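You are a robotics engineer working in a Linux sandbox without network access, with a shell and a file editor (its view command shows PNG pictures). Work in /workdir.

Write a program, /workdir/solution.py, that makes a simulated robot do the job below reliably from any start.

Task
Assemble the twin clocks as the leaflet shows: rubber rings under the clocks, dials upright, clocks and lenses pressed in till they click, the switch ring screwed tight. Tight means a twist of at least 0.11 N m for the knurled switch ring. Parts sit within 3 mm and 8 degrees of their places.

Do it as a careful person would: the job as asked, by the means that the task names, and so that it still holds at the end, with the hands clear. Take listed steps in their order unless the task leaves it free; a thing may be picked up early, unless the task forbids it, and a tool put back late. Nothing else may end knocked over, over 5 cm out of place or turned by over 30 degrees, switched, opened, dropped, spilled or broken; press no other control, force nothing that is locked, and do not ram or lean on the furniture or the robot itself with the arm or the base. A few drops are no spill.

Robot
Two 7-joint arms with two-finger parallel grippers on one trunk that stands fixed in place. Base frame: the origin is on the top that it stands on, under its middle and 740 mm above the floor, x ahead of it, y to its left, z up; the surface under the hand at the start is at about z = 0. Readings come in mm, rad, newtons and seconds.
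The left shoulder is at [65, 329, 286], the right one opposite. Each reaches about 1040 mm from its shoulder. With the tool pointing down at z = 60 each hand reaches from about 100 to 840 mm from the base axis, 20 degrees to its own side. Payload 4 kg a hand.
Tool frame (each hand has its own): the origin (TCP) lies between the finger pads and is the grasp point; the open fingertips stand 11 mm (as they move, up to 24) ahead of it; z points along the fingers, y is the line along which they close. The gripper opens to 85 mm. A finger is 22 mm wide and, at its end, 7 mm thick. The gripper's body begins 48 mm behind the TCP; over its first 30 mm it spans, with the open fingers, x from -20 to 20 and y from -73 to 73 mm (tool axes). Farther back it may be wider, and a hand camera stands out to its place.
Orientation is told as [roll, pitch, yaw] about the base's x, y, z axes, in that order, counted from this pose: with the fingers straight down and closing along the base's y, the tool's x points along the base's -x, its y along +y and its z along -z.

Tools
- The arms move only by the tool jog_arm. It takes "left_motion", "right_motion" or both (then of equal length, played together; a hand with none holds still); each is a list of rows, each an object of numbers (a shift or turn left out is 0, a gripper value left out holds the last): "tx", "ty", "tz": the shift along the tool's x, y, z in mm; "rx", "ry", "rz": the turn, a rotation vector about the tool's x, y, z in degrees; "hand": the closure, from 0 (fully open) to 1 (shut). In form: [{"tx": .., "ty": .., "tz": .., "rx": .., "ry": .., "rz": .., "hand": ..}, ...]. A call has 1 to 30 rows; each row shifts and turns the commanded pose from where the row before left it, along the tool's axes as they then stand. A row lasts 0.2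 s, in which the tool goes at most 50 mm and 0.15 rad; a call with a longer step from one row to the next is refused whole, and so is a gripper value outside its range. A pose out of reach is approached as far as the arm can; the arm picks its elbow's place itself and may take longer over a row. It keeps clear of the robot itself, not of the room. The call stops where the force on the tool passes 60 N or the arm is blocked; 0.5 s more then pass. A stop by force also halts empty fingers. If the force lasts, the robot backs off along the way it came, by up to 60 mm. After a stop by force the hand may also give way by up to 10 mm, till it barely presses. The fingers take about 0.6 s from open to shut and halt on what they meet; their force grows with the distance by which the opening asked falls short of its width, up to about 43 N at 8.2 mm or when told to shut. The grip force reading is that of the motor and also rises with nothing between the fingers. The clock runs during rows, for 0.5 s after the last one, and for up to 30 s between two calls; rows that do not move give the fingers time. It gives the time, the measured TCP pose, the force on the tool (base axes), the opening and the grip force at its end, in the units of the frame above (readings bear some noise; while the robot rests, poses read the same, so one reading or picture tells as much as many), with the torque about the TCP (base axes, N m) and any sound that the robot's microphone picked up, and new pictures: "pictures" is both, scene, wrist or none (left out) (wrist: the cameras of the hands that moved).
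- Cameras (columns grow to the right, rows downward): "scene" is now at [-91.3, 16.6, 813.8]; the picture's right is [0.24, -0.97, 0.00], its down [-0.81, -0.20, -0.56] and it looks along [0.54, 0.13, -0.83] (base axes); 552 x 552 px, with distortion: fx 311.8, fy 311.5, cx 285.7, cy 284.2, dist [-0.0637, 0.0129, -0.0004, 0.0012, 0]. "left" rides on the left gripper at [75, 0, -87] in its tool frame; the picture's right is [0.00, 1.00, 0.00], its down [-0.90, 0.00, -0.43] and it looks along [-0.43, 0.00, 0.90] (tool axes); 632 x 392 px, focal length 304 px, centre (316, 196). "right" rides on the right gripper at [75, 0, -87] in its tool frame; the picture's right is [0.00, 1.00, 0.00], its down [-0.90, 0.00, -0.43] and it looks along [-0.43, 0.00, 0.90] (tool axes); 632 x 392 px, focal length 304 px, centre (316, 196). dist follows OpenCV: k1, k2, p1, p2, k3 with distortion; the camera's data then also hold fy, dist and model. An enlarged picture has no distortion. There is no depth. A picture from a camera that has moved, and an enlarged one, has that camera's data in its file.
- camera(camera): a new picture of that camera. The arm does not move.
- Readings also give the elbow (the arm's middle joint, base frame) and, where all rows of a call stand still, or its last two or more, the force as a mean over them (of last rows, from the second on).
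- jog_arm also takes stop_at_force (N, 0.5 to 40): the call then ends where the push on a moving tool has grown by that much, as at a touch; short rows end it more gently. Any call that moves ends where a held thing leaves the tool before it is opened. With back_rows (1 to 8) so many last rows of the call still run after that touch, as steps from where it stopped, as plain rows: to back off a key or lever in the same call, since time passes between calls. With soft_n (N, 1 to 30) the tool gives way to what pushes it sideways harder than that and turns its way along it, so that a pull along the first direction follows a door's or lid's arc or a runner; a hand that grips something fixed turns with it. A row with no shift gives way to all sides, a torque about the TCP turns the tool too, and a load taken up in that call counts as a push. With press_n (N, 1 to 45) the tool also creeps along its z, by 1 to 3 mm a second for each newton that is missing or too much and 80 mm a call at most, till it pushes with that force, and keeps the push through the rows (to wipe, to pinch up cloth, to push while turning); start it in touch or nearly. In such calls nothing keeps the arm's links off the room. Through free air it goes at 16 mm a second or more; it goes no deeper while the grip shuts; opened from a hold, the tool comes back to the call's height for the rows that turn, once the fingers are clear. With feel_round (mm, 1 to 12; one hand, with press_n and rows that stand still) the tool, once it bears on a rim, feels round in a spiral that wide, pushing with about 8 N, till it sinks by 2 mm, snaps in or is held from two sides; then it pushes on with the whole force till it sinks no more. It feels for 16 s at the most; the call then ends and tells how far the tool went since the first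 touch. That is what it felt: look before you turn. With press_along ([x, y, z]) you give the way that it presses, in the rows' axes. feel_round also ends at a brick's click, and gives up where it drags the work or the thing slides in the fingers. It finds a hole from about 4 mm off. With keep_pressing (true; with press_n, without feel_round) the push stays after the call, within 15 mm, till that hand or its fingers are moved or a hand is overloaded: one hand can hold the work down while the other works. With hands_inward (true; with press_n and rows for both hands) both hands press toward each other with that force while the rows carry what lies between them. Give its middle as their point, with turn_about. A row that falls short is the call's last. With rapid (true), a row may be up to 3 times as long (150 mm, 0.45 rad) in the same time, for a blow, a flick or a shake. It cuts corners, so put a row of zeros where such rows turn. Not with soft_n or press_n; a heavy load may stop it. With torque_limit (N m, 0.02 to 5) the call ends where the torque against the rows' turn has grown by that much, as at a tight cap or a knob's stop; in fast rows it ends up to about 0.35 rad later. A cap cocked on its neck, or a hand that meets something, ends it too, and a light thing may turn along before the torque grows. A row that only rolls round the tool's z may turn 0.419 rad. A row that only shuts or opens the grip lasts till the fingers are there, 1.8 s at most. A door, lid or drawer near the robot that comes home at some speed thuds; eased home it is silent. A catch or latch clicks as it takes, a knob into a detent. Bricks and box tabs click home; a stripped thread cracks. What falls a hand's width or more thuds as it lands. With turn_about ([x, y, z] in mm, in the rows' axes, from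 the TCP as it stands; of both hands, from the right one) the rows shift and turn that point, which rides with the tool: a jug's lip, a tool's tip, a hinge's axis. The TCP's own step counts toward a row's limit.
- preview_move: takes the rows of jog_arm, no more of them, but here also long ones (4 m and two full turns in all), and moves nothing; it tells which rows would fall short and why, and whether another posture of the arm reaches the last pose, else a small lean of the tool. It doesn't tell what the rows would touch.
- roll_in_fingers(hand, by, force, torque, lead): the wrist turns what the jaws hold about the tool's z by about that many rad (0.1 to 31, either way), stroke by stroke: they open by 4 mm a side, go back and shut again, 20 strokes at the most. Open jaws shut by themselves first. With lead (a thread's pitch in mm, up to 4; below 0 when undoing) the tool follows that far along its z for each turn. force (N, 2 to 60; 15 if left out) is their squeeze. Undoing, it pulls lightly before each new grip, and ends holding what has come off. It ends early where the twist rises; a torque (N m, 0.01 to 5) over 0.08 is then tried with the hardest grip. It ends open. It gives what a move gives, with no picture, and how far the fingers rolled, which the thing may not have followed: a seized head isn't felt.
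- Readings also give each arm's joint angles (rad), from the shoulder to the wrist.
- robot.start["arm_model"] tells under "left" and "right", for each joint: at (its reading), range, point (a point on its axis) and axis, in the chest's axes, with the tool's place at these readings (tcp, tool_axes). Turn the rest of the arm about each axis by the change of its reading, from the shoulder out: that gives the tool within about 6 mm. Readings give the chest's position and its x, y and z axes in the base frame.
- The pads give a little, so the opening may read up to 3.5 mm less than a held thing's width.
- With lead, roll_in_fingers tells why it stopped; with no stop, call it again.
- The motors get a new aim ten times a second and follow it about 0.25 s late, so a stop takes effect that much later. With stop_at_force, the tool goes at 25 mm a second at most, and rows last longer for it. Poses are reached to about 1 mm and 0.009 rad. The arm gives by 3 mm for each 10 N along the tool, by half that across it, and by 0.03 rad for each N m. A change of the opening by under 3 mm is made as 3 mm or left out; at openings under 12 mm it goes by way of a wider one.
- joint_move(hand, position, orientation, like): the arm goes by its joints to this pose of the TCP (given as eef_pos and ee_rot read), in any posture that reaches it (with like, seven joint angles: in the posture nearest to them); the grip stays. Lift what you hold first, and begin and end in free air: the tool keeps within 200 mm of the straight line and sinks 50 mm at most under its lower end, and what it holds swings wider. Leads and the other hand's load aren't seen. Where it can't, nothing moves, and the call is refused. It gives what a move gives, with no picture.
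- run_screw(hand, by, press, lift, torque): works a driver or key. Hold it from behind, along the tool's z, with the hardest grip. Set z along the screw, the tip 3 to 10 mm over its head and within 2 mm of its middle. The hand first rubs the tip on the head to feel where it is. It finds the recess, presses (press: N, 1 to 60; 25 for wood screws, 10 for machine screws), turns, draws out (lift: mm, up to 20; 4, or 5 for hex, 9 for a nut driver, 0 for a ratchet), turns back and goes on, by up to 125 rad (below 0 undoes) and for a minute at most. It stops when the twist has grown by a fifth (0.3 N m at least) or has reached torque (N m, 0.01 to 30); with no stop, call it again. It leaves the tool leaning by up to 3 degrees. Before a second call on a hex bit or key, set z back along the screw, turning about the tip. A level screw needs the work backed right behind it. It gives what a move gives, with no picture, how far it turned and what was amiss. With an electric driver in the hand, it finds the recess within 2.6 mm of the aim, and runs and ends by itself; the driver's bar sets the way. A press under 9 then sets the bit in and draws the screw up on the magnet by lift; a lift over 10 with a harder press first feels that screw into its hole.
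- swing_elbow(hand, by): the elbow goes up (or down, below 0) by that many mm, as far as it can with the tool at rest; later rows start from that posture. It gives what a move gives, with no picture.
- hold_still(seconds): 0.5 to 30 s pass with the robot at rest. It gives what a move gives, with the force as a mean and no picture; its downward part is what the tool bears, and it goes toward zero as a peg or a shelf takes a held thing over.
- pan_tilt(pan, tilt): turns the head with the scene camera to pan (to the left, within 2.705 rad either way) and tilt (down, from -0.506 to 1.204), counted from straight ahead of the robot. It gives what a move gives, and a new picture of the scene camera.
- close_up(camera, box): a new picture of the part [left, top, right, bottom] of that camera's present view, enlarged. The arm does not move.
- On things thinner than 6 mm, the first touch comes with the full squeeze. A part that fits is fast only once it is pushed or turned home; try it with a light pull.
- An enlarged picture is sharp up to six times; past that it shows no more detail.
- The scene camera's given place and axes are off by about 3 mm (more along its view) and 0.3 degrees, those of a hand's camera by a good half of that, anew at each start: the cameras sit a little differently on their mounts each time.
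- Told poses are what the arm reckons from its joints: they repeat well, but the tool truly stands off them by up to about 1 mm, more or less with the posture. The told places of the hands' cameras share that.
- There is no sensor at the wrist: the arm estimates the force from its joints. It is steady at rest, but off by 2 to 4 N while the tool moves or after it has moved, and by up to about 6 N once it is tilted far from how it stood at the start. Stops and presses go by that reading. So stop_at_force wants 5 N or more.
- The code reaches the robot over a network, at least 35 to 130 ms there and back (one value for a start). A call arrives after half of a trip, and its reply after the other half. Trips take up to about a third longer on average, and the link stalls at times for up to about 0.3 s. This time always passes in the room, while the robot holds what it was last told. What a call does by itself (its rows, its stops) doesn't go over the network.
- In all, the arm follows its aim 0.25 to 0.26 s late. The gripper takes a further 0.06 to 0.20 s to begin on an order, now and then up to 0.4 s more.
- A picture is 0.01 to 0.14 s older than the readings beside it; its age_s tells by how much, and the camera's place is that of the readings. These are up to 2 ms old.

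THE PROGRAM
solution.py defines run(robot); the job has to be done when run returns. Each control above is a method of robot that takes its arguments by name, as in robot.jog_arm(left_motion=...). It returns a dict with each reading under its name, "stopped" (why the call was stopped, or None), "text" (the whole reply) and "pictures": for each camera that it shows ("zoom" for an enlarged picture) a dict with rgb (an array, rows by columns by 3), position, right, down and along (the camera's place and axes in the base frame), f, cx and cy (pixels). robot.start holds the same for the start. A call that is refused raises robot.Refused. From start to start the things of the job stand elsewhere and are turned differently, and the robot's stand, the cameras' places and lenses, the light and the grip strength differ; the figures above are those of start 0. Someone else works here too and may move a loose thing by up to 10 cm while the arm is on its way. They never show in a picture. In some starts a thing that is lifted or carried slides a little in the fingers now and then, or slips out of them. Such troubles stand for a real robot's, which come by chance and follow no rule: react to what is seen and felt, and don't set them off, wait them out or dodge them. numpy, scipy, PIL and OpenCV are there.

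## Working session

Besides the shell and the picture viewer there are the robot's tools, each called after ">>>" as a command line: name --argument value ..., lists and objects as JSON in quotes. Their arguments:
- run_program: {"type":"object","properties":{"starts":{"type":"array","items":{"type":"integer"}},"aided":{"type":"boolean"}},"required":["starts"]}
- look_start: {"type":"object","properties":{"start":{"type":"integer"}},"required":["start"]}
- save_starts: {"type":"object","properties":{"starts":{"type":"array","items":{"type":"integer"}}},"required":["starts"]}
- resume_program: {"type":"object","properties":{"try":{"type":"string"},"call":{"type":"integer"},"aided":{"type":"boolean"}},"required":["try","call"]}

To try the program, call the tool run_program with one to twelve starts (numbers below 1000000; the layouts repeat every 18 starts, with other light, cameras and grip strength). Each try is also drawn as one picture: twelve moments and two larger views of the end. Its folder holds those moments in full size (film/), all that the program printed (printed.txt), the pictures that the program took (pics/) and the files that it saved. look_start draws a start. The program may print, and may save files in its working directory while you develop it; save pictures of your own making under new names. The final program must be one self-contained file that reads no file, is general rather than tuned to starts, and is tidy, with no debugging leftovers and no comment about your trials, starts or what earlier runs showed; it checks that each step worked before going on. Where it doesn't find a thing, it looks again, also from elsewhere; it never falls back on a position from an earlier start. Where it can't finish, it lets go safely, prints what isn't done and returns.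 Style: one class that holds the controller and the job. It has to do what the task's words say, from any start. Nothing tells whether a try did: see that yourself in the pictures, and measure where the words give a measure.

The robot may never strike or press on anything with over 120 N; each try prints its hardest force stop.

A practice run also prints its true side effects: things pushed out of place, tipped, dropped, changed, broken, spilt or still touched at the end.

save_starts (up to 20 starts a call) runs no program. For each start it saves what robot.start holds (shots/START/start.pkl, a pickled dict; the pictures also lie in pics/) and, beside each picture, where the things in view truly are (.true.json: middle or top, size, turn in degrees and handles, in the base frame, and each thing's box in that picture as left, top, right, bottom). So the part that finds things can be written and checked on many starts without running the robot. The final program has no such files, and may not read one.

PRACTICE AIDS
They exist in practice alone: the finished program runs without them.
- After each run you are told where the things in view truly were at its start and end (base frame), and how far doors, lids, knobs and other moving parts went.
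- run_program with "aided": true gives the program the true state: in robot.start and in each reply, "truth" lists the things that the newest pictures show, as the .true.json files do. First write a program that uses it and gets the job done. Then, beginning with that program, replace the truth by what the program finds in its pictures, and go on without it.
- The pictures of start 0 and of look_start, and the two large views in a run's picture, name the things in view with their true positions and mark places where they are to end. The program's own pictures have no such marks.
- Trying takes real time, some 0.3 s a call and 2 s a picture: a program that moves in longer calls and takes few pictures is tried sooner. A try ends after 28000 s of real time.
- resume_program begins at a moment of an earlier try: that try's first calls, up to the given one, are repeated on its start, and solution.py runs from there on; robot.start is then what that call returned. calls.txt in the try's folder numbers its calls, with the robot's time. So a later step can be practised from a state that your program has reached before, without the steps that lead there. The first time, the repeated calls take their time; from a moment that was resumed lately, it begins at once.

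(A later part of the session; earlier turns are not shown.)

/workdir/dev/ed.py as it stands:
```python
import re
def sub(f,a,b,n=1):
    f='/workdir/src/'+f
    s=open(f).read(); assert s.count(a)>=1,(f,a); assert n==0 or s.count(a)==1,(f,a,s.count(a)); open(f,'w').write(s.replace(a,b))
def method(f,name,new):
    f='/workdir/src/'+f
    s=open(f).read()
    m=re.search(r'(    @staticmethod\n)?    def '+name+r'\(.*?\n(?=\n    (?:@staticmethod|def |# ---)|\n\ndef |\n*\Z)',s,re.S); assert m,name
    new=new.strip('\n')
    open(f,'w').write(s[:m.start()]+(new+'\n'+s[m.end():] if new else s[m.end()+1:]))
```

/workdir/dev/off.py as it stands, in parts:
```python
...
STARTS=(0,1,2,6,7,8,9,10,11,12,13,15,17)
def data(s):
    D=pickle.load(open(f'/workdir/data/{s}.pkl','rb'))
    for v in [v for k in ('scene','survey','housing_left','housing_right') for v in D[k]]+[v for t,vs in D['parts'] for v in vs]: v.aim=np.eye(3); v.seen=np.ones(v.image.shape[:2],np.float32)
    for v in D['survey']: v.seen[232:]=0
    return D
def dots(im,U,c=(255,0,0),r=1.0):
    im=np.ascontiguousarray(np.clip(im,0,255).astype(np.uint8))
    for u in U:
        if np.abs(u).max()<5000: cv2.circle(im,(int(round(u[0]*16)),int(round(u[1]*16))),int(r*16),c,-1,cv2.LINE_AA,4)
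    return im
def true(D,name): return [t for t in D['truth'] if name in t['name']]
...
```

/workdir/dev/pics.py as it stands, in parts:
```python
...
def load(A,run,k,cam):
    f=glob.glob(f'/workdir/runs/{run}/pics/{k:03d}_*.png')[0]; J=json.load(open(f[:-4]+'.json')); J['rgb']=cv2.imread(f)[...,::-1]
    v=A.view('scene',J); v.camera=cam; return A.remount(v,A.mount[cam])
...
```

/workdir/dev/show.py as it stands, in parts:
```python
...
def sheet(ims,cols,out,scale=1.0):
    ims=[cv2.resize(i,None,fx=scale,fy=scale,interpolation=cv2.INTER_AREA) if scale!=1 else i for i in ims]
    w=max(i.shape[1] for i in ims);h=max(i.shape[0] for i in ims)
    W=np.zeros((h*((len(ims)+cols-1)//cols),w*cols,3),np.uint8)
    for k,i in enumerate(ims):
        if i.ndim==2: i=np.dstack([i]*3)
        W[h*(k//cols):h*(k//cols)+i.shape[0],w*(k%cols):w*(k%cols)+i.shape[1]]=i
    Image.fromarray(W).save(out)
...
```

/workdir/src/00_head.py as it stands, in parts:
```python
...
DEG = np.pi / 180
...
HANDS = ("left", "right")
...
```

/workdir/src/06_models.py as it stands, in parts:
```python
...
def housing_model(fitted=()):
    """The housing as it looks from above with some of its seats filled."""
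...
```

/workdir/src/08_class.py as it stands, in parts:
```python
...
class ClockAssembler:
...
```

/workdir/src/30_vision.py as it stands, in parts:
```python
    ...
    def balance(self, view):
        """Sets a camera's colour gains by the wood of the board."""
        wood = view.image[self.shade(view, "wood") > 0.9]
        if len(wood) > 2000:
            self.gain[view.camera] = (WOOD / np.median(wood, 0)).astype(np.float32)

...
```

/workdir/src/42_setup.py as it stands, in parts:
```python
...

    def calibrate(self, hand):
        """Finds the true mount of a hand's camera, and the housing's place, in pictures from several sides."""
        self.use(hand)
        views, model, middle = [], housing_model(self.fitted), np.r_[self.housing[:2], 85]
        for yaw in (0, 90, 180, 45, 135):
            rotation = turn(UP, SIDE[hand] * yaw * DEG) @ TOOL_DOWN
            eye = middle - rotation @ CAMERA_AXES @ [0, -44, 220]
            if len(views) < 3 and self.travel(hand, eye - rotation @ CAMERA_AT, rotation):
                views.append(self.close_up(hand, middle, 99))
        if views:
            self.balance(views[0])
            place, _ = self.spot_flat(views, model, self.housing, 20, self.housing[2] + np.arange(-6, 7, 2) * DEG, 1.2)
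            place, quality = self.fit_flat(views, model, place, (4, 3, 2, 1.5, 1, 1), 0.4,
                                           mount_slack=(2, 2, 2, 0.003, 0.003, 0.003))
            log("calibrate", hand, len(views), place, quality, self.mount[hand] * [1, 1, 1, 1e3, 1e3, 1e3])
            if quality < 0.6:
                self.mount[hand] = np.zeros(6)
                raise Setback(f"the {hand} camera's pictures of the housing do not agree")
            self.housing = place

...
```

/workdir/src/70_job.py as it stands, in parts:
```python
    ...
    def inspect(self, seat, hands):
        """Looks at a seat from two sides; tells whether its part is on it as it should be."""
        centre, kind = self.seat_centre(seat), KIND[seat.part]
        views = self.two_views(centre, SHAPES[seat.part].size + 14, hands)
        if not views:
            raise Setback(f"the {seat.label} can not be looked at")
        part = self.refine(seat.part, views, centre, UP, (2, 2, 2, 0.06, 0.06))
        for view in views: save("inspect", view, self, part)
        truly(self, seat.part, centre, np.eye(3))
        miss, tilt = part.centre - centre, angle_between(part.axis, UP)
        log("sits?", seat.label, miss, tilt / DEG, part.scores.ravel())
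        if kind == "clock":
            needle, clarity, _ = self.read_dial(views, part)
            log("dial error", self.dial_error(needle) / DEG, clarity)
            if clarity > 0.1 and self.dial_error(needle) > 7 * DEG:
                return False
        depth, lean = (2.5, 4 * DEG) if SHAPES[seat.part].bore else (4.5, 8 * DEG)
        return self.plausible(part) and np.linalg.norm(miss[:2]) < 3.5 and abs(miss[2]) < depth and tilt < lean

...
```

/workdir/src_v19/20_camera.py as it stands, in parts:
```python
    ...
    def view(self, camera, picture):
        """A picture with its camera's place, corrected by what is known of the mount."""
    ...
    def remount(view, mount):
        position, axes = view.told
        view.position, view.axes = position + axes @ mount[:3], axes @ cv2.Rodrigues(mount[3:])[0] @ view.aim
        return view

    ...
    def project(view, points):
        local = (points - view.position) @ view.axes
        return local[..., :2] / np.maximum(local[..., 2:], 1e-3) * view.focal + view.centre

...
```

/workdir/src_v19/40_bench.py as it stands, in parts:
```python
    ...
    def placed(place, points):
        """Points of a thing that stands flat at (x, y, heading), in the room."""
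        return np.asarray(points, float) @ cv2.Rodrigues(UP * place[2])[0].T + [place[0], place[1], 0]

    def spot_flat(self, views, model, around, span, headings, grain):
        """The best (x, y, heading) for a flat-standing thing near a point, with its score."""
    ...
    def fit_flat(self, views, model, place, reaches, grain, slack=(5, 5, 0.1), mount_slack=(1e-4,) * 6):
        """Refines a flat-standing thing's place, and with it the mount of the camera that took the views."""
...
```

View /workdir/v/a.png

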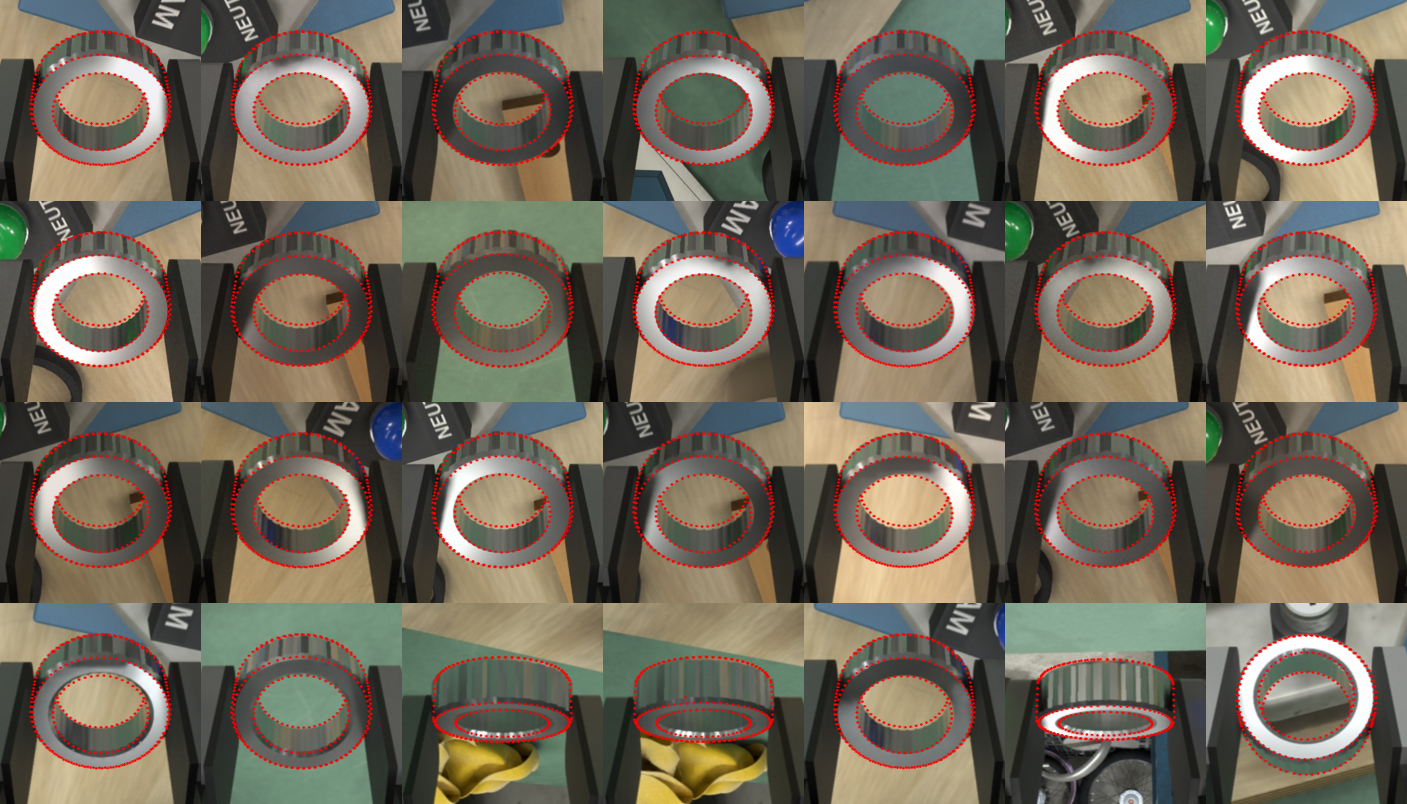

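```bash
cd /workdir; head -12 runs/024_start17/log.txt | cut -c1-220; echo ...; sed -n 98,125p runs/024_start17/log.txt | cut -c1-220; echo; sed -n 165,200p runs/024_start26/log.txt | cut -c1-260; echo; sed -n 5,50p runs/024_start20/log.txt | cut -c1-260
```

```text
spot housing [314.5 130.5   0. ] 2.11
calibrate left 3 [315.82 134.62   0.05] 0.93 [-0.23  0.18 -1.68  1.72 -0.41 -0.12]
calibrate right 3 [316.6  133.92   0.05] 0.49 [ 1.35  0.52 -1.25 -0.1   0.66  0.12]
Setback: the right camera's pictures of the housing do not agree 
spot housing [314.5 130.5   0. ] 2.1
calibrate left 3 [315.77 134.64   0.05] 0.92 [-0.21  0.53 -1.65  2.78 -0.43 -0.1 ]
calibrate right 3 [315.16 134.81   0.05] 0.79 [ 2.36 -0.22 -1.92  0.6   1.31  0.32]
head 0.91
----- green lens 79.0
survey [-0.02 -0.02  0.  ] 0.9
examine green lens [273.22 321.65  33.  ] -> [275.12 323.83  30.  ] [0. 0. 1.] [0.79 0.41 0.73 0.34]
options 24 ['r1.1', 'r1.1', 'r1.1', 'r1.1']
...
   touch [0.19 0.48 4.4 ] [2.9, 0.6, 2.5] stopped in row 6 (right hand): the force on the tool changed by as much as was asked; the commanded pose now lies on the row's line, as far along as t
landed [-0.21  0.08  4.2 ]
----- blue lens 216.9
survey [-0.38  0.38  0.  ] 0.9
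examine blue lens [322.15 278.97  33.  ] -> [324.8  279.27  30.  ] [0. 0. 1.] [0.73 0.39 0.76 0.35]
options 30 ['r0.7', 'r0.7', 'r0.7', 'r0.7']
grasp right [ 0.    0.   24.36] [ 0.  0. -1.] tool z [-0. -0. -1.] x [-0.34  0.94 -0.  ] 34.6 0.69
confirm [ 0.11  0.27 -0.  ] [0.77 0.37] 0.04
closed 17.5 35.7 [2.7, -1.6, -0.6]
Setback: the right arm was stopped on its way: stopped in row 1 (right hand): the held thing left the tool; the commanded pose is now the measured one 
recover width 0.0 [325.3 279.2  70. ] []
----- blue lens 246.8
survey [-0.38  0.39  0.  ] 0.9
examine blue lens [320.89 277.26  33.  ] -> [323.69 278.41  30.  ] [ 0. -0.  1.] [0.67 0.4  0.79 0.34]
options 30 ['r0.7', 'r0.7', 'r0.7', 'r0.7']
grasp right [ 0.    0.   24.36] [ 0.  0. -1.] tool z [-0.  0. -1.] x [-0.29  0.96  0.  ] 34.6 0.67
confirm [-0.3   0.14 -0.  ] [0.78 0.37] 0.03
closed 18.2 36.1 [0.8, -1.1, 1.0]
width 18.2
sight seat [-0.38  0.21 -0.06] 0.93
width 18.2
in hand [-0.    0.15  0.04] [0.4  0.32] lower [-0.02  0.02  1.33] 0.7
   TRUE [-0.08  0.64  0.1 ] tilt 0 yaw -97.0
width 18.2
enter foot 72.06 72.3 [ -0.52   0.11 -73.4 ] [1.0, -1.0, -0.3] []
      HEARD right 10 ['press_n', 'press_along'] [300.9  97.4 103. ] ['heard: snap'] snap
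press 25 {} [300.9  97.4 103. ] [ -0.23   0.11 -73.4 ] [-1.8, -8.3, 24.6] ['heard: snap']
pressed foot 67.16 67.0

beneath [[0.75 0.46]]
width 55.1
in hand [ 0.92  0.44 -0.27] [0.6  0.53] lower [0.14 0.02 0.46] 1.13
   askew [-3.66  0.99  3.79] 8.17 1.16
   TRUE [ 3.8   0.15 -1.39] tilt 0 yaw -85.0
needle in hand 1.04 0.82
width 55.1
enter foot 85.77 85.5 [ 0.11  0.52 32.6 ] [2.3, 1.7, -0.4] []
      HEARD left 10 ['press_n', 'press_along'] [315.7 117.7 125.5] ['heard: snap'] snap
press 28 {} [315.7 117.7 125.5] [ 0.29  0.4  32.77] [1.0, 5.0, 25.5] ['heard: snap']
pressed foot 70.67 71.0
      HEARD left 1 [] [315.5 117.6 126.5] ['heard: pop'] pop
      HEARD left 10 ['press_n', 'press_along'] [314.5 116.2 141.8] ['heard: snap'] snap
press 34 {} [314.5 116.2 141.8] [-0.11 -0.29 32.72] [-3.5, 2.5, 34.1] ['heard: snap']
Setback: the left arm was stopped on its way: stopped in row 2 (left hand): the held thing left the tool; the commanded pose is now the measured one 
----- black clock 509.3
track [-0.77 -1.88 -0.  ] 0.61 [-0.73 -1.88 -0.  ] 0.64
survey [-0.77 -1.88 -0.  ] 0.61
examine black clock [313.49 117.92  95.  ] -> [312.89 115.93  96.5 ] [-0.  0.  1.] [0.77 0.58 0.63 0.55]
dial 140.85 0.64 black clock
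----- white clock 521.1
track [-0.53 -1.78 -0.  ] 0.66 [-0.52 -1.84 -0.01] 0.66
survey [-0.53 -1.78 -0.  ] 0.66
examine white clock [338.46 -80.81  53.  ] -> [326.18 -78.63  42.  ] [ 0. -0.  1.] [0.68 0.5  0.6  0.41]
dial 114.7 0.79 white clock
options 30 ['r0.0', 'r0.0', 'r0.0', 'r0.0']
grasp right [ 0.    0.   31.59] [ 0.  0. -1.] tool z [-0.  0. -1.] x [0.3  0.95 0.  ] 73 0.0
confirm [-0.47 -0.15 -0.  ] [0.53 0.47] 0.06
closed 55.9 31.0 [-0.5, 0.7, -0.5]
width 55.9
track [-0.58 -2.22 -0.01] 0.77 [-0.53 -2.21 -0.01] 0.77
sight seat [-0.58 -2.22 -0.67] 0.77
beneath [[0.82 0.36]]
width 55.9
in hand [-1.01  0.32  2.13] [0.62 0.51] lower [-0.14  0.17  2.66] 1.05
   askew [-3.61 -0.23  6.72] 0.44 1.08

----- green lens 42.9
survey [-0.1  -0.11  0.  ] 0.91
examine green lens [186.5  218.18  15.  ] -> [194.29 219.32   9.03] [-0.99 -0.15 -0.03] [0.68 0.5  0.36 0.19 0.59 0.43]
options 0 []
options 19 ['r3.2', 'r3.5', 'r4.0', 'r4.8']
grasp right [-4.75  0.   21.52] [-0.5   0.   -0.87] tool z [ 0.87  0.14 -0.48] x [0.47 0.07 0.88] 25.6 3.17
confirm [-0.02 -0.05 -0.  ] [0.64 0.46] 0.03
   touch [-4.62  0.99  4.44] [1.3, -2.1, -2.1] stopped in row 4 (right hand): the force on the tool changed by as much as was asked; the commanded pose now lies on the row's line, as far along as t
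down [-2.22  1.49  2.24] [-1.2, 1.0, 1.2]
Setback: the fingers met something on their way to the green lens 
----- green lens 82.2
   objection right [ 350. -560.  180.] [ 0.  0. -1.] [-0.34  0.94  0.  ] right hand would fall short: row 1 (row 1: the arm would meet the robot's body; short by 35.0 mm and 0.0 rad; another posture of the arm reaches the last pose)
   objection right [ 350. -560.  180.] [ 0.  0. -1.] [-0.34  0.94  0.  ] right hand would fall short: row 1 (row 1: the arm would meet the robot's body; short by 35.0 mm and 0.0 rad; another posture of the arm reaches the last pose)
survey [-0.09 -0.1   0.  ] 0.91
examine green lens [186.5  218.31  15.  ] -> [193.93 219.3    8.27] [-0.98 -0.19 -0.06] [0.6  0.51 0.57 0.36 0.27 0.35]
options 0 []
options 12 ['r3.3', 'r4.1', 'r4.4', 'r4.8']
grasp right [-0.17  0.   22.61] [ 0.87  0.   -0.5 ] tool z [ 0.54  0.1  -0.84] x [-0.82 -0.16 -0.55] 34.6 3.29
confirm [-0.11  0.18 -0.01] [0.63 0.47] 0.06
   touch [-2.5   0.5   4.26] [0.4, -0.2, -2.1] stopped in row 3 (right hand): the force on the tool changed by as much as was asked; the commanded pose now lies on the row's line, as far along as t
down [-2.1   0.6   3.96] [-1.4, 1.8, 3.5]
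Setback: the fingers met something on their way to the green lens 
----- green lens 133.3
survey [-0.1  -0.08  0.  ] 0.91
examine green lens [186.48 218.18  15.  ] -> [194.42 219.5    8.04] [-0.98 -0.19 -0.01] [0.56 0.49 0.44 0.38 0.52 0.35]
options 0 []
options 17 ['r4.1', 'r4.1', 'r4.6', 'r4.7']
   objection right [178. 216.  24.] [ 0.85  0.17 -0.49] [0.48 0.1  0.87] right hand would fall short: row 20, 21, 22, 23, 27 (row 20: joint 6, 7 at its end (1 is at the shoulder); short by 10.0 mm and 0.14 rad; another posture of the arm reaches the last pose)
grasp right [-4.75  0.   21.52] [-0.5   0.   -0.87] tool z [ 0.85  0.17 -0.49] x [0.48 0.1  0.87] 34.6 4.1
confirm [ 0.2  -0.08 -0.01] [0.65 0.48] 0.04
closed 18.0 32.3 [-0.6, -0.4, -1.1]
width 18.0
width 18.0
in hand [ 0.18  0.22 -0.01] [0.53 0.37] lower [-0.89  0.01  1.75] 0.91
   TRUE [0.44 0.06 0.08] tilt 90 yaw 99.0
set down at [ 304.96 -195.66   18.  ] tool z [-0.15 -0.47 -0.87] axis [0. 0. 1.]
width 18.0
landed [ 1.25 -0.43  0.43]
----- green lens 190.2
survey [-0.09 -0.14  0.  ] 0.91
   objection left [ 274. -129.  136.] [ 0.  0. -1.] [-0.34 -0.94 -0.  ] left hand would fall short: row 12, 13, 14, 15, 16 (row 12: joint 1 at its end (1 is at the shoulder); short by 13.0 mm and 0.017 rad; another posture of the arm reaches the last pose)
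   objection left [ 274. -129.  136.] [ 0.  0. -1.] [-0.34 -0.94 -0.  ] left hand would fall short: row 16, 17, 18, 19, 20, 21, 22, 23, 24, 25, 26, 27, 28, 29, 30 (row 16: joint 6, 7 at its end (1 is at the shoulder); short by 4.0 mm and 0.035 rad; another pos
   objection left [ 274. -129.  136.] [ 0.  0. -1.] [-0.34 -0.94  0.  ] left hand would fall short: row 14, 15, 16, 17, 18, 19 (row 14: joint 1 at its end (1 is at the shoulder); short by 45.0 mm and 0.0 rad; another posture of the arm reaches the last pose)
   objection left [ 274. -129.  136.] [ 0.  0. -1.] [-0.34 -0.94  0.  ] left hand would fall short: row 15, 16, 17, 18, 19, 20, 21, 22, 23, 24, 25, 26, 27, 28, 29, 30 (row 15: joint 6, 7 at its end (1 is at the shoulder); short by 7.0 mm and 0.07 rad; another 
   objection left [ 227. -129.  114.] [ 0.  0. -1.] [-0.34 -0.94 -0.  ] left hand would fall short: row 12, 13, 14, 15, 16 (row 12: joint 1 at its end (1 is at the shoulder); short by 33.0 mm and 0.0 rad; another posture of the arm reaches the last pose)
   objection left [ 227. -129.  114.] [ 0.  0. -1.] [-0.34 -0.94 -0.  ] left hand would fall short: row 18, 19, 20, 21, 22, 23, 24, 25, 26, 27, 28, 29, 30 (row 18: joint 1, 6, 7 at its end (1 is at the shoulder); short by 31.0 mm and 0.279 rad; another posture
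```

```bash
cd /workdir/dev && python pics.py 024_start17 0 50 340
```

```text
(no output)
```

View /workdir/v/a.png

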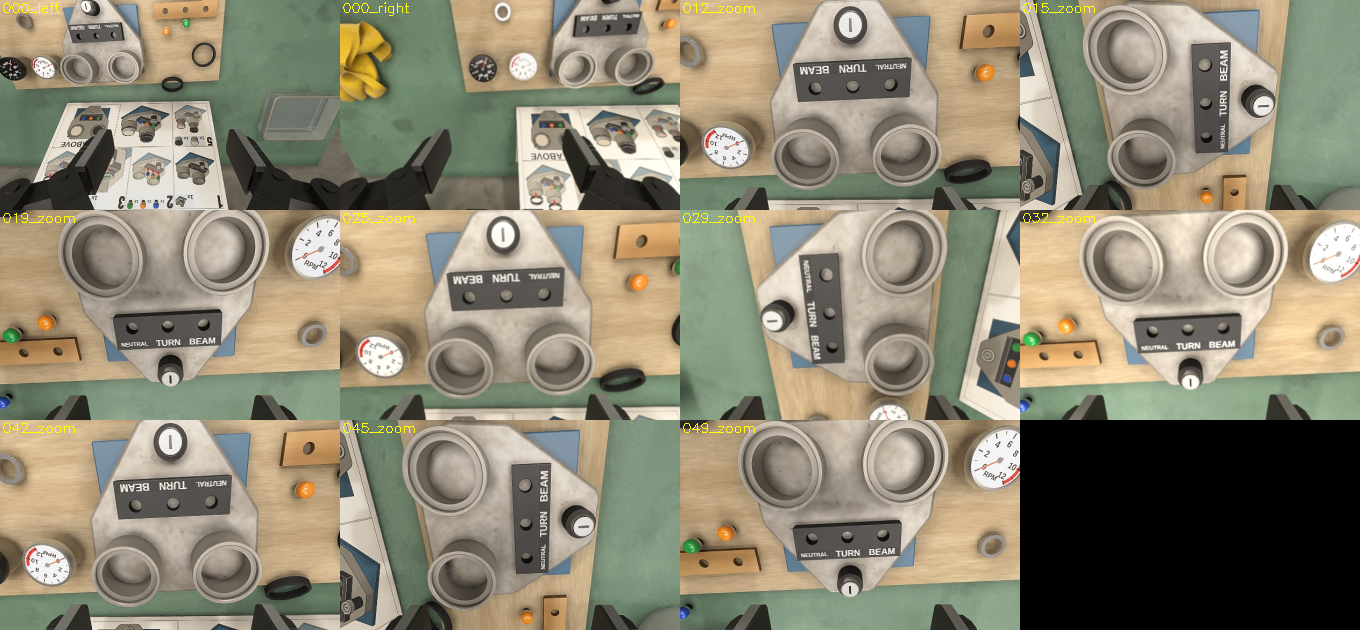

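```bash
cd /workdir/dev && grep -h "^calibrate" ../runs/02[1-4]*/log.txt | awk '{print}' | sed 's/\[[^]]*\]//' | awk '{print $4}' | sort | tr '\n' ' '; cat > t5.py <<'E'
from pics import *
def ld(A,run,k,cam):
    f=glob.glob(f'/workdir/runs/{run}/pics/{k:03d}_*.png')[0]; J=json.load(open(f[:-4]+'.json')); J['rgb']=cv2.imread(f)[...,::-1]
    v=A.view('scene',J); v.camera=cam; return v
model=housing_model(); ims=[]
for reaches in ((4,3,2,1.5,1,1),(6,5,4,3,3,2,2,1.5,1,1),(4,4,4,3,3,2,2,1.5,1,1)):
  for ks,cam in (((25,29,32),'right'),((12,15,19),'left')):
    A=ClockAssembler(Fake); vs=[ld(A,'024_start17',k,cam) for k in ks]; A.balance(vs[0]); H=np.array([315.82,134.62,0.05])
    p0,_=A.spot_flat(vs,model,H,20,H[2]+np.arange(-6,7,2)*DEG,1.2)
    print([A.spot_flat([v],model,H,20,H[2]+np.arange(-6,7,2)*DEG,1.2) for v in vs])
    p,q=A.fit_flat(vs,model,p0,reaches,0.4,mount_slack=(2,2,2,.003,.003,.003))
    print(cam,p0,p,q,A.mount[cam]*[1,1,1,1e3,1e3,1e3])
    if cam=='right': ims+=[dots(v.image,A.project(v,A.placed(p,model.edges[0]))) for v in vs]
sheet(ims[:6],3,'/workdir/v/a.png',0.72)
E
python t5.py
```

```text
0.49 0.79 0.79 0.85 0.86 0.86 0.87 0.87 0.88 0.88 0.88 0.88 0.89 0.89 0.89 0.89 0.89 0.9 0.9 0.9 0.9 0.9 0.9 0.9 0.9 0.9 0.91 0.91 0.91 0.91 0.91 0.91 0.91 0.91 0.92 0.92 0.92 0.92 0.92 0.92 0.92 0.92 0.93 0.93 0.94 0.94 [(array([316.22, 132.62,   0.05]), 2.3049216270446777), (array([313.82, 135.02,   0.05]), 2.210482597351074), (array([316.22, 137.42,   0.05]), 2.284602165222168)]
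right [316.22 133.82   0.05] [316.61 133.93   0.05] 0.48982339965661575 [ 1.36  0.54 -1.23 -0.05  0.68  0.13]
[(array([316.22, 135.02,   0.05]), 2.363691568374634), (array([316.22, 135.02,   0.05]), 2.271799087524414), (array([316.22, 135.02,   0.05]), 2.5523152351379395)]
left [316.22 135.02   0.05] [315.82 134.62   0.05] 0.9302675504210993 [-0.22  0.16 -1.67  1.68 -0.45 -0.16]
[(array([316.22, 132.62,   0.05]), 2.3049216270446777), (array([313.82, 135.02,   0.05]), 2.210482597351074), (array([316.22, 137.42,   0.05]), 2.284602165222168)]
right [316.22 133.82   0.05] [315.32 135.08   0.05] 0.8784692304310692 [ 2.35 -0.21 -2.39  1.46  1.25  0.26]
[(array([316.22, 135.02,   0.05]), 2.363691568374634), (array([316.22, 135.02,   0.05]), 2.271799087524414), (array([316.22, 135.02,   0.05]), 2.5523152351379395)]
left [316.22 135.02   0.05] [315.81 134.62   0.05] 0.9309207958071406 [-0.22  0.15 -1.67  1.64 -0.44 -0.15]
[(array([316.22, 132.62,   0.05]), 2.3049216270446777), (array([313.82, 135.02,   0.05]), 2.210482597351074), (array([316.22, 137.42,   0.05]), 2.284602165222168)]
right [316.22 133.82   0.05] [315.32 135.08   0.05] 0.8815737414590032 [ 2.34 -0.22 -2.39  1.4   1.26  0.27]
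[(array([316.22, 135.02,   0.05]), 2.363691568374634), (array([316.22, 135.02,   0.05]), 2.271799087524414), (array([316.22, 135.02,   0.05]), 2.5523152351379395)]
left [316.22 135.02   0.05] [315.81 134.62   0.05] 0.9311506122562057 [-0.22  0.16 -1.68  1.67 -0.45 -0.15]
```

View /workdir/v/a.png

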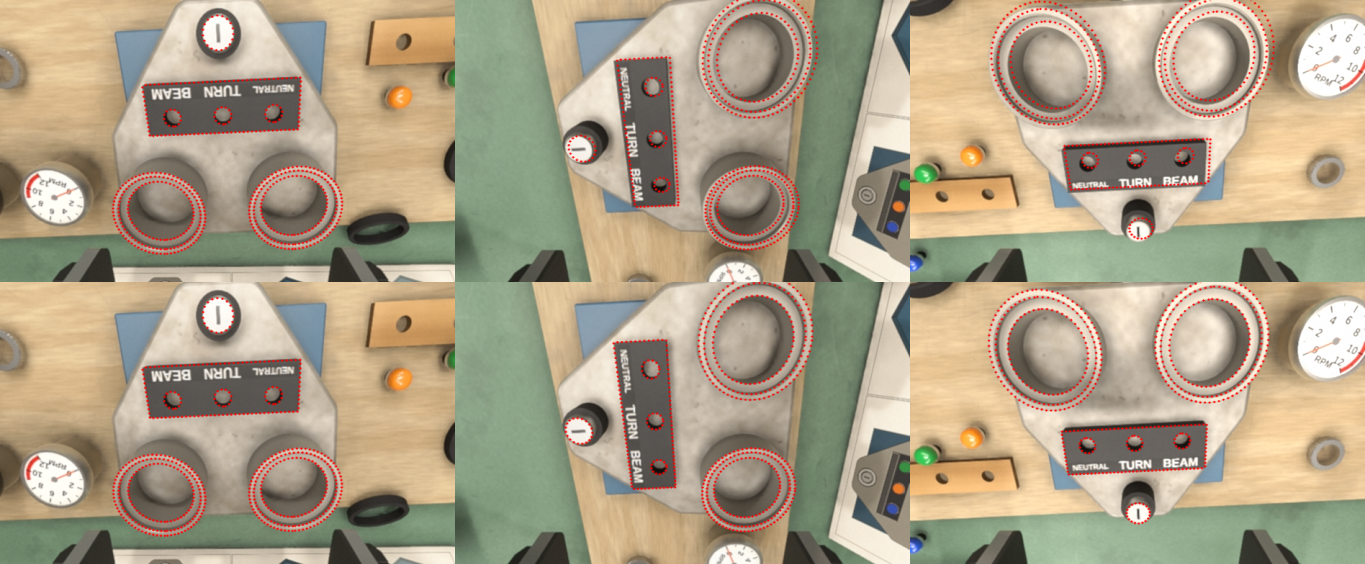

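```bash
cd /workdir/dev && cat > t5.py <<'E'
from pics import *
import copy
model=housing_model(); rng=np.random.default_rng(0)
def cal(A,vs,H,init,reaches):
    hand=vs[0].camera; heads=H[2]+np.arange(-6,7,2)*DEG
    if init:
        spots=np.array([A.spot_flat([v],model,H,20,heads,1.2)[0] for v in vs])
        M=np.vstack([np.c_[np.eye(2),-v.axes[:2,:2]] for v in vs]+[0.2*np.eye(4)[2:]])
        sol=np.linalg.lstsq(M,np.r_[spots[:,:2].ravel(),0,0])[0]
        A.mount[hand][:2]+=sol[2:]; p0=np.r_[sol[:2],spots[:,2].mean()]
    else: p0,_=A.spot_flat(vs,model,H,20,heads,1.2)
    return A.fit_flat(vs,model,p0,reaches,0.4,mount_slack=(2,2,2,.003,.003,.003))
for s in STARTS[:8]:
  for hand in HANDS:
    e=rng.normal(0,2.5,3); out=[]
    for init,reaches in ((0,(4,3,2,1.5,1,1)),(0,(6,5,4,3,3,2,2,1.5,1,1)),(1,(4,3,3,2,2,1.5,1,1))):
        A=ClockAssembler(Fake); D=data(s); T=true(D,'housing')[0]; H=np.r_[T['centre'][:2],(T['yaw']+90)*DEG]
        vs=D['housing_'+hand]
        for v in vs: v.told=(v.told[0]+v.told[1]@e,v.told[1]); A.remount(v,np.zeros(6))
        A.balance(vs[0]); p,q=cal(A,vs,H+[3,-2,0.02],init,reaches); out.append('%.2f %s'%(q,(A.mount[hand][:3]+e).round(1)))
    print(s,hand,e,*out,sep=' | ')
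E
python t5.py
```

```text
0 | left | [ 0.31 -0.33  1.6 ] | 0.86 [0.8 2.1 4.1] | 0.86 [0.8 2.1 4.1] | 0.87 [0.8 2.5 4.2]
0 | right | [ 0.26 -1.34  0.9 ] | 0.79 [-0.2 -0.8 -0.9] | 0.80 [-0.2 -0.8 -0.9] | 0.80 [-0.3 -0.8 -0.9]
1 | left | [ 3.26  2.37 -1.76] | 0.47 [ 1.4  1.5 -0.8] | 0.90 [-0.3  0.6 -0.7] | 0.90 [-0.7  0.5 -0.7]
1 | right | [-3.16 -1.56  0.1 ] | 0.71 [-0.3 -0.5 -0. ] | 0.92 [-0.  -0.5 -0.2] | 0.91 [ 0.3 -0.4 -0.2]
2 | left | [-5.81 -0.55 -3.11] | 0.35 [-3.9 -0.7 -2.5] | 0.36 [-1.8  1.5 -4.6] | 0.92 [0.8 0.5 0.1]
2 | right | [-1.83 -1.36 -0.79] | 0.91 [-2.1  0.4 -0.5] | 0.90 [-2.1  0.3 -0.5] | 0.92 [-2.1  0.6 -0.6]
6 | left | [ 1.03  2.61 -0.32] | 0.48 [ 1.4  0.7 -2.3] | 0.90 [ 1.1 -0.1 -1.5] | 0.90 [ 1.1 -0.3 -1.4]
6 | right | [ 3.42 -1.66  0.88] | 0.83 [ 0.9 -1.  -2.1] | 0.83 [ 0.8 -1.  -2.1] | 0.83 [ 0.6 -0.9 -2.1]
7 | left | [ 2.26  0.24 -1.86] | 0.31 [ 0.8  1.3 -1.9] | 0.91 [-2.6  0.9  1.2] | 0.90 [-3.   1.   1.2]
7 | right | [-2.3  -1.14  0.55] | 0.50 [-0.3  0.2 -0.8] | 0.87 [ 2.3 -0.  -1.6] | 0.88 [ 2.7  0.  -1.7]
8 | left | [-2.52 -0.52 -0.4 ] | 0.93 [-0.7 -1.   0.1] | 0.93 [-0.7 -1.   0.1] | 0.93 [-0.5 -0.9  0.1]
8 | right | [1.35 0.54 0.89] | 0.91 [-0.1  1.6 -1.5] | 0.91 [-0.1  1.6 -1.5] | 0.91 [-0.2  1.8 -1.5]
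9 | left | [-1.63 -0.32  1.96] | 0.90 [-0.5 -1.2  1.2] | 0.90 [-0.5 -1.2  1.2] | 0.90 [-0.4 -1.3  1.2]
9 | right | [ 3.73 -3.15  3.78] | 0.26 [ 3.8 -2.6  2.6] | 0.48 [ 3.2  1.5 -1.1] | 0.90 [ 0.2  2.4 -1.4]
10 | left | [3.36 1.95 0.66] | 0.91 [ 0.4  1.5 -0.9] | 0.91 [ 0.4  1.5 -0.9] | 0.91 [ 0.1  1.4 -1. ]
10 | right | [-0.78  3.65  4.9 ] | 0.34 [-0.4  2.7  0.4] | 0.91 [-0.4  0.3  1.7] | 0.88 [-0.4 -0.1  1.7]
```

```bash
cd /workdir && python - <<'E'
import sys; sys.path.insert(0,'/workdir/dev')
from ed import *
sub('42_setup.py' if 'def calibrate(' in open('/workdir/src/42_setup.py').read() else '40_bench.py','''            place, _ = self.spot_flat(views, model, self.housing, 20, self.housing[2] + np.arange(-6, 7, 2) * DEG, 1.2)
            place, quality = self.fit_flat(views, model, place, (4, 3, 2, 1.5, 1, 1), 0.4,
                                           mount_slack=(2, 2, 2, 0.003, 0.003, 0.003))
''','''            headings = self.housing[2] + np.arange(-6, 7, 2) * DEG
            spots = np.array([self.spot_flat([view], model, self.housing, 20, headings, 1.2)[0] for view in views])
            shifts = np.vstack([np.c_[np.eye(2), -view.axes[:2, :2]] for view in views] + [0.2 * np.eye(4)[2:]])
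            rough = np.linalg.lstsq(shifts, np.r_[spots[:, :2].ravel(), 0, 0], rcond=None)[0]
            self.mount[hand][:2] += rough[2:]
            place, quality = self.fit_flat(views, model, np.r_[rough[:2], spots[:, 2].mean()],
                                           (5, 4, 3, 3, 2, 2, 1.5, 1, 1), 0.4, mount_slack=(2, 2, 2) + (0.003,) * 3)
''')
E
for d in runs/02[1-4]_*; do echo "== $d $(grep -h '^calibrate right' $d/log.txt | tail -1 | cut -c19-48)"; awk '/^----- .* clock/{p=1} p' $d/log.txt | grep "TRUE\|needle in hand\|dial error\|pop\|^enter\|^press " | sed 's/TRUE.*tilt/T/; s/enter foot \([0-9.]*\) [0-9.]* \[\([^]]*\)\].*/E \1 (\2)/; s/needle in hand/N/; s/dial error/D/; s/HEARD.*pop/POP/; s/^press \([0-9]*\) [^[]*\[[^]]*\] \[\([^]]*\)\].*/P\1(\2)/' | tr -s ' \n' ' '; echo; done
```

```text
== runs/021_start0 [319.16 150.34  -0.  ] 0.94 [-
 T 2 yaw 105.0 E 95.86 ( -0.52 -0.4 118.09) P8( -0.63 -0.29 118.09) T 0 yaw -90.0 E 95.98 (-0.11 0.8 82.51) P8(-0.4 0.8 82.51) T 0 yaw -90.0 N 0.28 1.03 E 85.02 ( -0.11 -0.11 -57.01) P28( 0.11 -0.11 -57.12) D 0.28 0.92 T 0 yaw -90.0 N 0.05 1.17 E 85.34 ( 0. 0.17 -53.63) P28( 0.17 0.17 -53.69) D 0.05 0.87 
== runs/021_start12 [267.86  49.52  -0.  ] 0.92 [-
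 T 5 yaw -87.0 E 95.55 ( 0.23 -0.11 -28.76) P8( 0.23 0. -28.76) T 1 yaw -104.0 E 97.96 ( 0.11 0.52 -116.43) P10( -0.69 -1.09 -113.39) P8( -0.57 -0.92 -113.39) T 0 yaw -97.0 N 6.92 0.94 E 85.13 (-0.11 -0.34 61.82) P28(-0.11 -0.57 61.99) D 0.26 0.65 T 1 yaw -90.0 N 1.12 1.02 E 85.54 ( -0.11 -0.92 -86.97) P28( 0.23 -0.92 -87.03) D 0.53 0.94 
== runs/021_start15 [319.01  50.19   0.  ] 0.89 [-
 T 2 yaw -6.0 E 98.91 ( -0.29 0.29 102.9 ) P10( -0.69 -1.2 105.31) P8( -0.8 -1.32 105.2 ) T 2 yaw 153.0 E 94.63 (-0.29 0.52 92.93) P8(-0.4 0.4 92.93) T 0 yaw -86.0 N 4.08 1.29 E 86.32 ( 0.11 -0.11 -24.98) P28( 0.23 -0.4 -24.98) D 0.49 1.0 T 83 yaw -103.0 T 0 yaw -90.0 N 0.03 1.31 E 86.18 ( 0. -0.06 -19.88) P28( 0. -0.29 -20. ) D 3.34 1.25 
== runs/021_start6 [294.38  35.62   2.88] 0.88 [ 
 T 1 yaw 148.0 E 94.65 (-0.17 -0.11 90.13) P8(-0.29 -0.23 90.13) T 37 yaw 170.0 T 1 yaw -35.0 E 95.31 ( 0.29 0.57 -132.18) P8( 0.29 0.69 -132.18) T 0 yaw 75.0 N 0.07 1.26 E 85.02 ( -0.11 0. 139.29) P28( -0.17 0.52 139.29) D 1.09 1.04 T 83 yaw 93.0 T 0 yaw 70.0 N 0.5 1.17 E 85.09 ( 0.57 -0.29 150.4 ) P28( 0.4 0. 150.57) D 0.02 0.86 
== runs/022_start1 [318.17  49.42  -0.  ] 0.9 [ 0
 T 2 yaw -5.0 E 96.67 ( 0. -0.17 163.69) P8( 0.29 -0.11 163.81) T 1 yaw 53.0 E 95.41 ( 0.63 0. -159.97) P8( 0.69 -0.11 -159.91) T 1 yaw -89.0 N 0.23 0.99 E 84.76 ( 0.29 0.17 122.78) P28( 0. 0.4 122.5) D 0.39 0.84 T 0 yaw -90.0 N 0.36 1.07 E 86.02 ( -0.52 -0.11 -50.99) P28( -0.23 -0.29 -50.71) D 0.04 0.87 
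== runs/022_start10 [268.49   1.72   0.  ] 0.92 [-
 T 2 yaw -84.0 E 95.95 ( 0. 0.52 -173.38) P8( 0.11 0.4 -173.26) T 2 yaw -40.0 E 97.64 ( 0.4 1.2 -116.31) P10( 0.69 1.43 -116.2 ) P8( 0.8 1.2 -116.2) T 0 yaw -90.0 N 0.11 1.0 E 86.16 ( 0.29 0.4 99.41) P28( 0.11 0.17 99.41) D 0.01 0.96 T 0 yaw -90.0 N 0.34 0.93 E 86.4 (-0.23 0.63 99.12) P28(-0.17 0.92 98.66) D 0.45 0.74 
== runs/022_start4 [318.86   0.15   0.  ] 0.88 [-
 T 1 yaw -88.0 E 95.28 ( -1.09 0.17 -71.51) P8( -0.97 0.29 -71.51) T 1 yaw 83.0 E 95.3 ( 0. 0.4 62.4) P8(-0.11 0.4 62.4 ) T 0 yaw -90.0 N 0.29 1.24 E 85.58 ( 0.17 -0.63 -32.2 ) P28( 0.11 -0.63 -32.2 ) D 0.13 1.07 T 0 yaw -90.0 N 0.23 0.93 E 85.08 ( -0.52 -0.23 -93.56) P28( -0.23 -0.29 -93.62) D 0.37 0.51 
== runs/022_start5 [319.93  49.42  -0.  ] 0.93 [ 
 T 0 yaw -78.0 E 95.07 ( -0.17 0.29 114.76) P8( -0.23 0.4 114.82) T 179 yaw -147.0 E 96.71 ( -0.29 -0.11 -75.11) P8( -0.4 -0.17 -75.11) T 1 yaw -95.0 N 4.4 1.01 E 85.12 ( 0.11 -0.74 -99.52) P28( 0.29 -0.4 -99.52) D 0.98 0.99 T 1 yaw -90.0 N 0.27 0.78 E 85.93 ( 0.29 -0.23 174.41) P28( -0.29 -0.11 174.18) D 0.31 0.91 
== runs/022_start8 [267.04  61.81   0.08] 0.91 [-
 T 1 yaw -43.0 E 94.85 ( -0.92 0.34 -43.32) P8( -0.74 0.29 -43.2 ) T 33 yaw 8.0 T 5 yaw -2.0 E 96.24 ( -0.4 0.29 -30.31) P8( -0.29 0.11 -30.37) T 0 yaw -86.0 N 0.17 0.76 E 85.17 ( -0.29 -0.11 173.21) P28( -0.63 -0.11 173.26) D 0.12 0.97 T 0 yaw -85.0 N 0.31 1.01 E 85.32 ( 0. 0. 99.18) P28( 0.11 0.52 99.29) D 0.4 0.71 
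== runs/022_start9 [268.09 149.86  -0.  ] 0.91 [ 
 T 1 yaw -88.0 E 94.23 ( -0.8 0. -46.81) P8( -0.69 0. -46.81) T 1 yaw -89.0 E 94.66 ( -0.4 0.29 109.78) P8( -0.52 0.4 109.78) T 0 yaw -89.0 N 0.04 1.05 E 84.68 ( 0.11 0.11 -94.02) P28( 0. 0.52 -94.08) D 0.65 0.87 T 61 yaw -180.0 T 0 yaw -90.0 N 0.77 1.23 E 85.64 ( 0.92 0.69 -26.87) P28( 0.63 0.52 -26.93) D 0.2 0.73 
== runs/023_start0 [319.17 150.37  -0.  ] 0.94 [-
 T 2 yaw 106.0 E 95.39 ( -0.23 0.57 115.34) P8( 0.29 0.52 115.22) T 0 yaw 106.0 T 0 yaw -90.0 E 95.0 ( 0.4 0.57 78.27) P8( 0.23 0.57 78.32) T 0 yaw -90.0 T 0 yaw -90.0 N 0.16 0.95 E 85.15 ( -0.29 0.11 -60.5 ) P28( 0.11 0.11 -60.5 ) T 0 yaw -90.0 D 0.22 0.97 T 1 yaw -90.0 N 0.26 1.14 E 86.32 ( -0.23 0.11 -89.27) P28( 0. 0.29 -89.27) T 0 yaw -91.0 D 0.13 1.06 
== runs/023_start11 [319.19 150.31   0.  ] 0.87 [ 
 T 2 yaw -90.0 E 97.14 ( 0. 0.57 104.74) P8( -0.11 0.4 104.68) T 0 yaw -90.0 T 3 yaw -173.0 E 97.95 ( -0.17 0.23 165.3 ) P10( -1.38 0.46 166.79) P8( -1.38 0.57 166.79) T 0 yaw -172.0 T 0 yaw -94.0 N 4.5 0.84 E 86.27 ( 0.4 -0.06 -117.4 ) P28( 0.29 0.4 -117.28) T 0 yaw -90.0 D 0.13 1.02 T 0 yaw -90.0 N 0.05 0.91 E 85.89 ( -0.52 -0.69 -95.28) P28( 0.11 -0.4 -95.63) T 0 yaw -89.0 D 1.08 0.99 
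== runs/023_start13 [318.73  49.97   0.  ] 0.9 [-0
 T 2 yaw -92.0 E 95.57 ( 0.11 -0.4 79.81) P8(-0.11 -0.29 79.81) T 0 yaw -92.0 T 2 yaw 98.0 E 95.96 ( -0.11 0.4 -136.02) P8( -0.23 0.4 -136.02) T 0 yaw 98.0 T 0 yaw -90.0 N 0.22 0.94 E 85.91 ( -0.29 0.06 106.17) P28( -0.17 0.29 106.17) T 0 yaw -89.0 D 0.66 0.93 T 0 yaw -90.0 N 1.14 1.18 E 86.65 ( 0.29 -1.09 -88.01) P28( 0.4 -0.97 -88.12) T 0 yaw -90.0 D 0.32 1.2 
== runs/023_start2 [319.2   50.61   0.  ] 0.88 [-
 T 1 yaw -88.0 E 97.37 (-0.57 0.29 86.8 ) P10(-2.18 0.11 86.52) P8(-2.52 0.11 86.4 ) T 0 yaw -88.0 T 1 yaw -89.0 E 94.84 ( 0.11 0.69 -73.97) P8( 0.11 0.8 -74.03) T 0 yaw -89.0 T 0 yaw -90.0 N 0.31 1.26 E 84.24 ( -0.23 -0.11 -32.37) P28( -0.23 -0.29 -32.26) T 0 yaw -90.0 D 0.5 1.09 T 0 yaw -90.0 N 0.1 1.16 E 86.32 ( 0.29 -0.11 -25.61) P28( 0.29 -0.23 -25.61) T 0 yaw -90.0 D 0.18 0.81 
== runs/023_start7 [318.52 101.03   0.  ] 0.9 [ 2
 T 1 yaw -92.0 E 95.37 (-0.29 0.4 78.21) P8(-0.4 0.23 78.21) T 0 yaw -93.0 T 1 yaw 116.0 E 94.88 (-0.69 0.23 62.8 ) P8(-0.69 0. 62.8 ) T 0 yaw 116.0 T 0 yaw -89.0 N 0.32 0.76 E 85.13 ( 0.11 -0.63 -134.13) P28( 0.23 -0.4 -134.19) T 0 yaw -90.0 D 0.3 0.93 T 68 yaw 160.0 T 0 yaw -90.0 N 0.34 0.98 E 84.87 ( 0.11 0.29 121.7 ) P28( -0.11 0.23 121.47) T 0 yaw -90.0 D 0.09 0.67 
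== runs/023_start9 [268.07 149.66  -0.  ] 0.91 [ 
 T 3 yaw -90.0 E 94.56 ( -0.29 0.11 -46.47) P8( -0.17 0.23 -46.47) T 0 yaw -90.0 T 2 yaw -90.0 E 94.98 ( 0. 0.57 106. ) P8( -0.11 0.52 106. ) T 0 yaw -90.0 T 0 yaw -90.0 N 0.21 0.77 E 84.59 ( 0.29 -0.29 -129.37) P28( 0.23 0.11 -129.43) T 0 yaw -89.0 D 0.44 1.03 T 61 yaw -180.0 T 0 yaw -90.0 N 0.42 1.22 E 85.22 ( 0.23 0.17 -20.97) P28( 0.29 0. -20.91) T 0 yaw -90.0 D 1.59 1.01 
== runs/024_start14 [268.91  50.2    0.  ] 0.9 [-0
 T 0 yaw -8.0 E 95.25 ( 0.23 0.8 164.1 ) P8( 0.11 0.8 164.1 ) T 0 yaw -8.0 T 2 yaw -89.0 E 95.12 ( -0.23 1.03 -116.88) P8( -0.23 1.03 -116.88) T 0 yaw -89.0 T 0 yaw -90.0 N 0.05 1.0 E 85.72 (-0.23 0. 96.83) P28(-0.29 -0.11 97. ) T 0 yaw -90.0 D 0.3 1.01 T 0 yaw -90.0 N 0.16 1.08 E 85.17 ( 0.11 0.29 -44.18) P28( 0.11 0. -44.18) T 0 yaw -90.0 D 0.33 0.95 
== runs/024_start16 [319.29  50.8    0.  ] 0.9 [-0
 T 5 yaw 108.0 E 96.83 ( -0.29 -0.11 113.39) P8( -0.29 0. 113.39) T 0 yaw 108.0 T 2 yaw -89.0 E 94.79 ( -0.4 -0.11 -76.49) P8( -0.4 -0.23 -76.6 ) T 0 yaw -90.0 T 0 yaw -90.0 N 0.33 0.62 E 86.14 ( 0.52 -0.29 -138.6 ) P28( 0.52 0.17 -138.71) T 0 yaw -90.0 D 0.29 0.91 T 0 yaw -90.0 N 0.69 0.98 E 85.9 ( -0.11 -0.4 -92.88) P28( 0.29 -0.8 -92.99) T 0 yaw -90.0 D 0.76 0.67 
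== runs/024_start17 [315.16 134.81   0.05] 0.79 [ 
 T 3 yaw -88.0 E 95.34 ( -0.8 -0.29 106. ) P8( -0.8 -0.4 106.11) T 0 yaw -88.0 T 33 yaw 24.0 T 1 yaw 17.0 E 95.39 ( -0.23 0. -109.03) P8( 0. 0. -109.03) T 0 yaw 17.0 T 0 yaw -83.0 N 4.01 0.61 E 86.19 ( 0.69 0.4 -93.68) P28( 0.52 0.52 -93.91) T 0 yaw -87.0 D 0.18 0.2 T 1 yaw -88.0 N 0.59 0.9 E 85.21 ( 0.57 -0.52 -82.74) P28( 0.69 -0.29 -82.68) T 0 yaw -87.0 D 0.03 0.61 
== runs/024_start20 [318.95  49.5   -0.  ] 0.9 [-1
 T 4 yaw -90.0 E 95.57 (-0.57 0.8 77.18) P8(-0.63 0.92 77.12) T 0 yaw -91.0 T 2 yaw -90.0 E 95.98 ( 0. 0.57 -69.9 ) P8( -0.11 0.29 -69.9 ) T 0 yaw -90.0 T 1 yaw -93.0 N 3.01 1.25 E 85.06 ( -0.4 -0.11 -27.79) P28( -0.17 -0.29 -27.67) T 0 yaw -90.0 D 0.42 1.0 T 0 yaw -90.0 N 0.12 1.23 E 86.14 ( 0.11 -0.17 -19.6 ) P28( 0.57 -0.4 -19.71) T 0 yaw -90.0 D 0.14 1.14 
== runs/024_start26 [267.24  61.78   0.08] 0.9 [ 0
 T 1 yaw -40.0 E 95.45 ( 1.09 0.8 169.88) P8( 1.09 0.97 169.88) T 0 yaw -42.0 T 37 yaw 9.0 T 1 yaw 17.0 E 96.93 (-0.92 0.4 63.88) P8(-0.97 0.4 64. ) T 0 yaw 17.0 T 0 yaw -85.0 N 1.04 0.82 E 85.77 ( 0.11 0.52 32.6 ) P28( 0.29 0.4 32.77) POP P34(-0.11 -0.29 32.72) T 0 yaw -85.0 N 1.0 0.94 E 85.2 ( 0.52 -1.32 -82.68) P28( 0.69 -1.26 -82.51) T 0 yaw -86.0 D 0.23 0.81 
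== runs/024_start3 [318.59 150.4    0.  ] 0.89 [ 
 T 1 yaw -89.0 E 94.42 ( -1.09 0.23 106.28) P8( -1.32 0.17 106.28) T 0 yaw -89.0 T 1 yaw -89.0 E 95.82 ( 0. 1.32 81.02) P8(-0.11 1.2 80.9 ) T 0 yaw -90.0 T 0 yaw -90.0 N 0.15 0.89 E 83.71 ( 0. -0.4 -109.72) P28( 0.23 -0.17 -110.01) T 0 yaw -85.0 D 4.55 0.84 T 0 yaw -90.0 N 0.2 0.86 E 84.53 ( -0.4 0.29 151.49) P28( -0.4 0.52 151.49) T 0 yaw -90.0 D 0.07 0.7 
```

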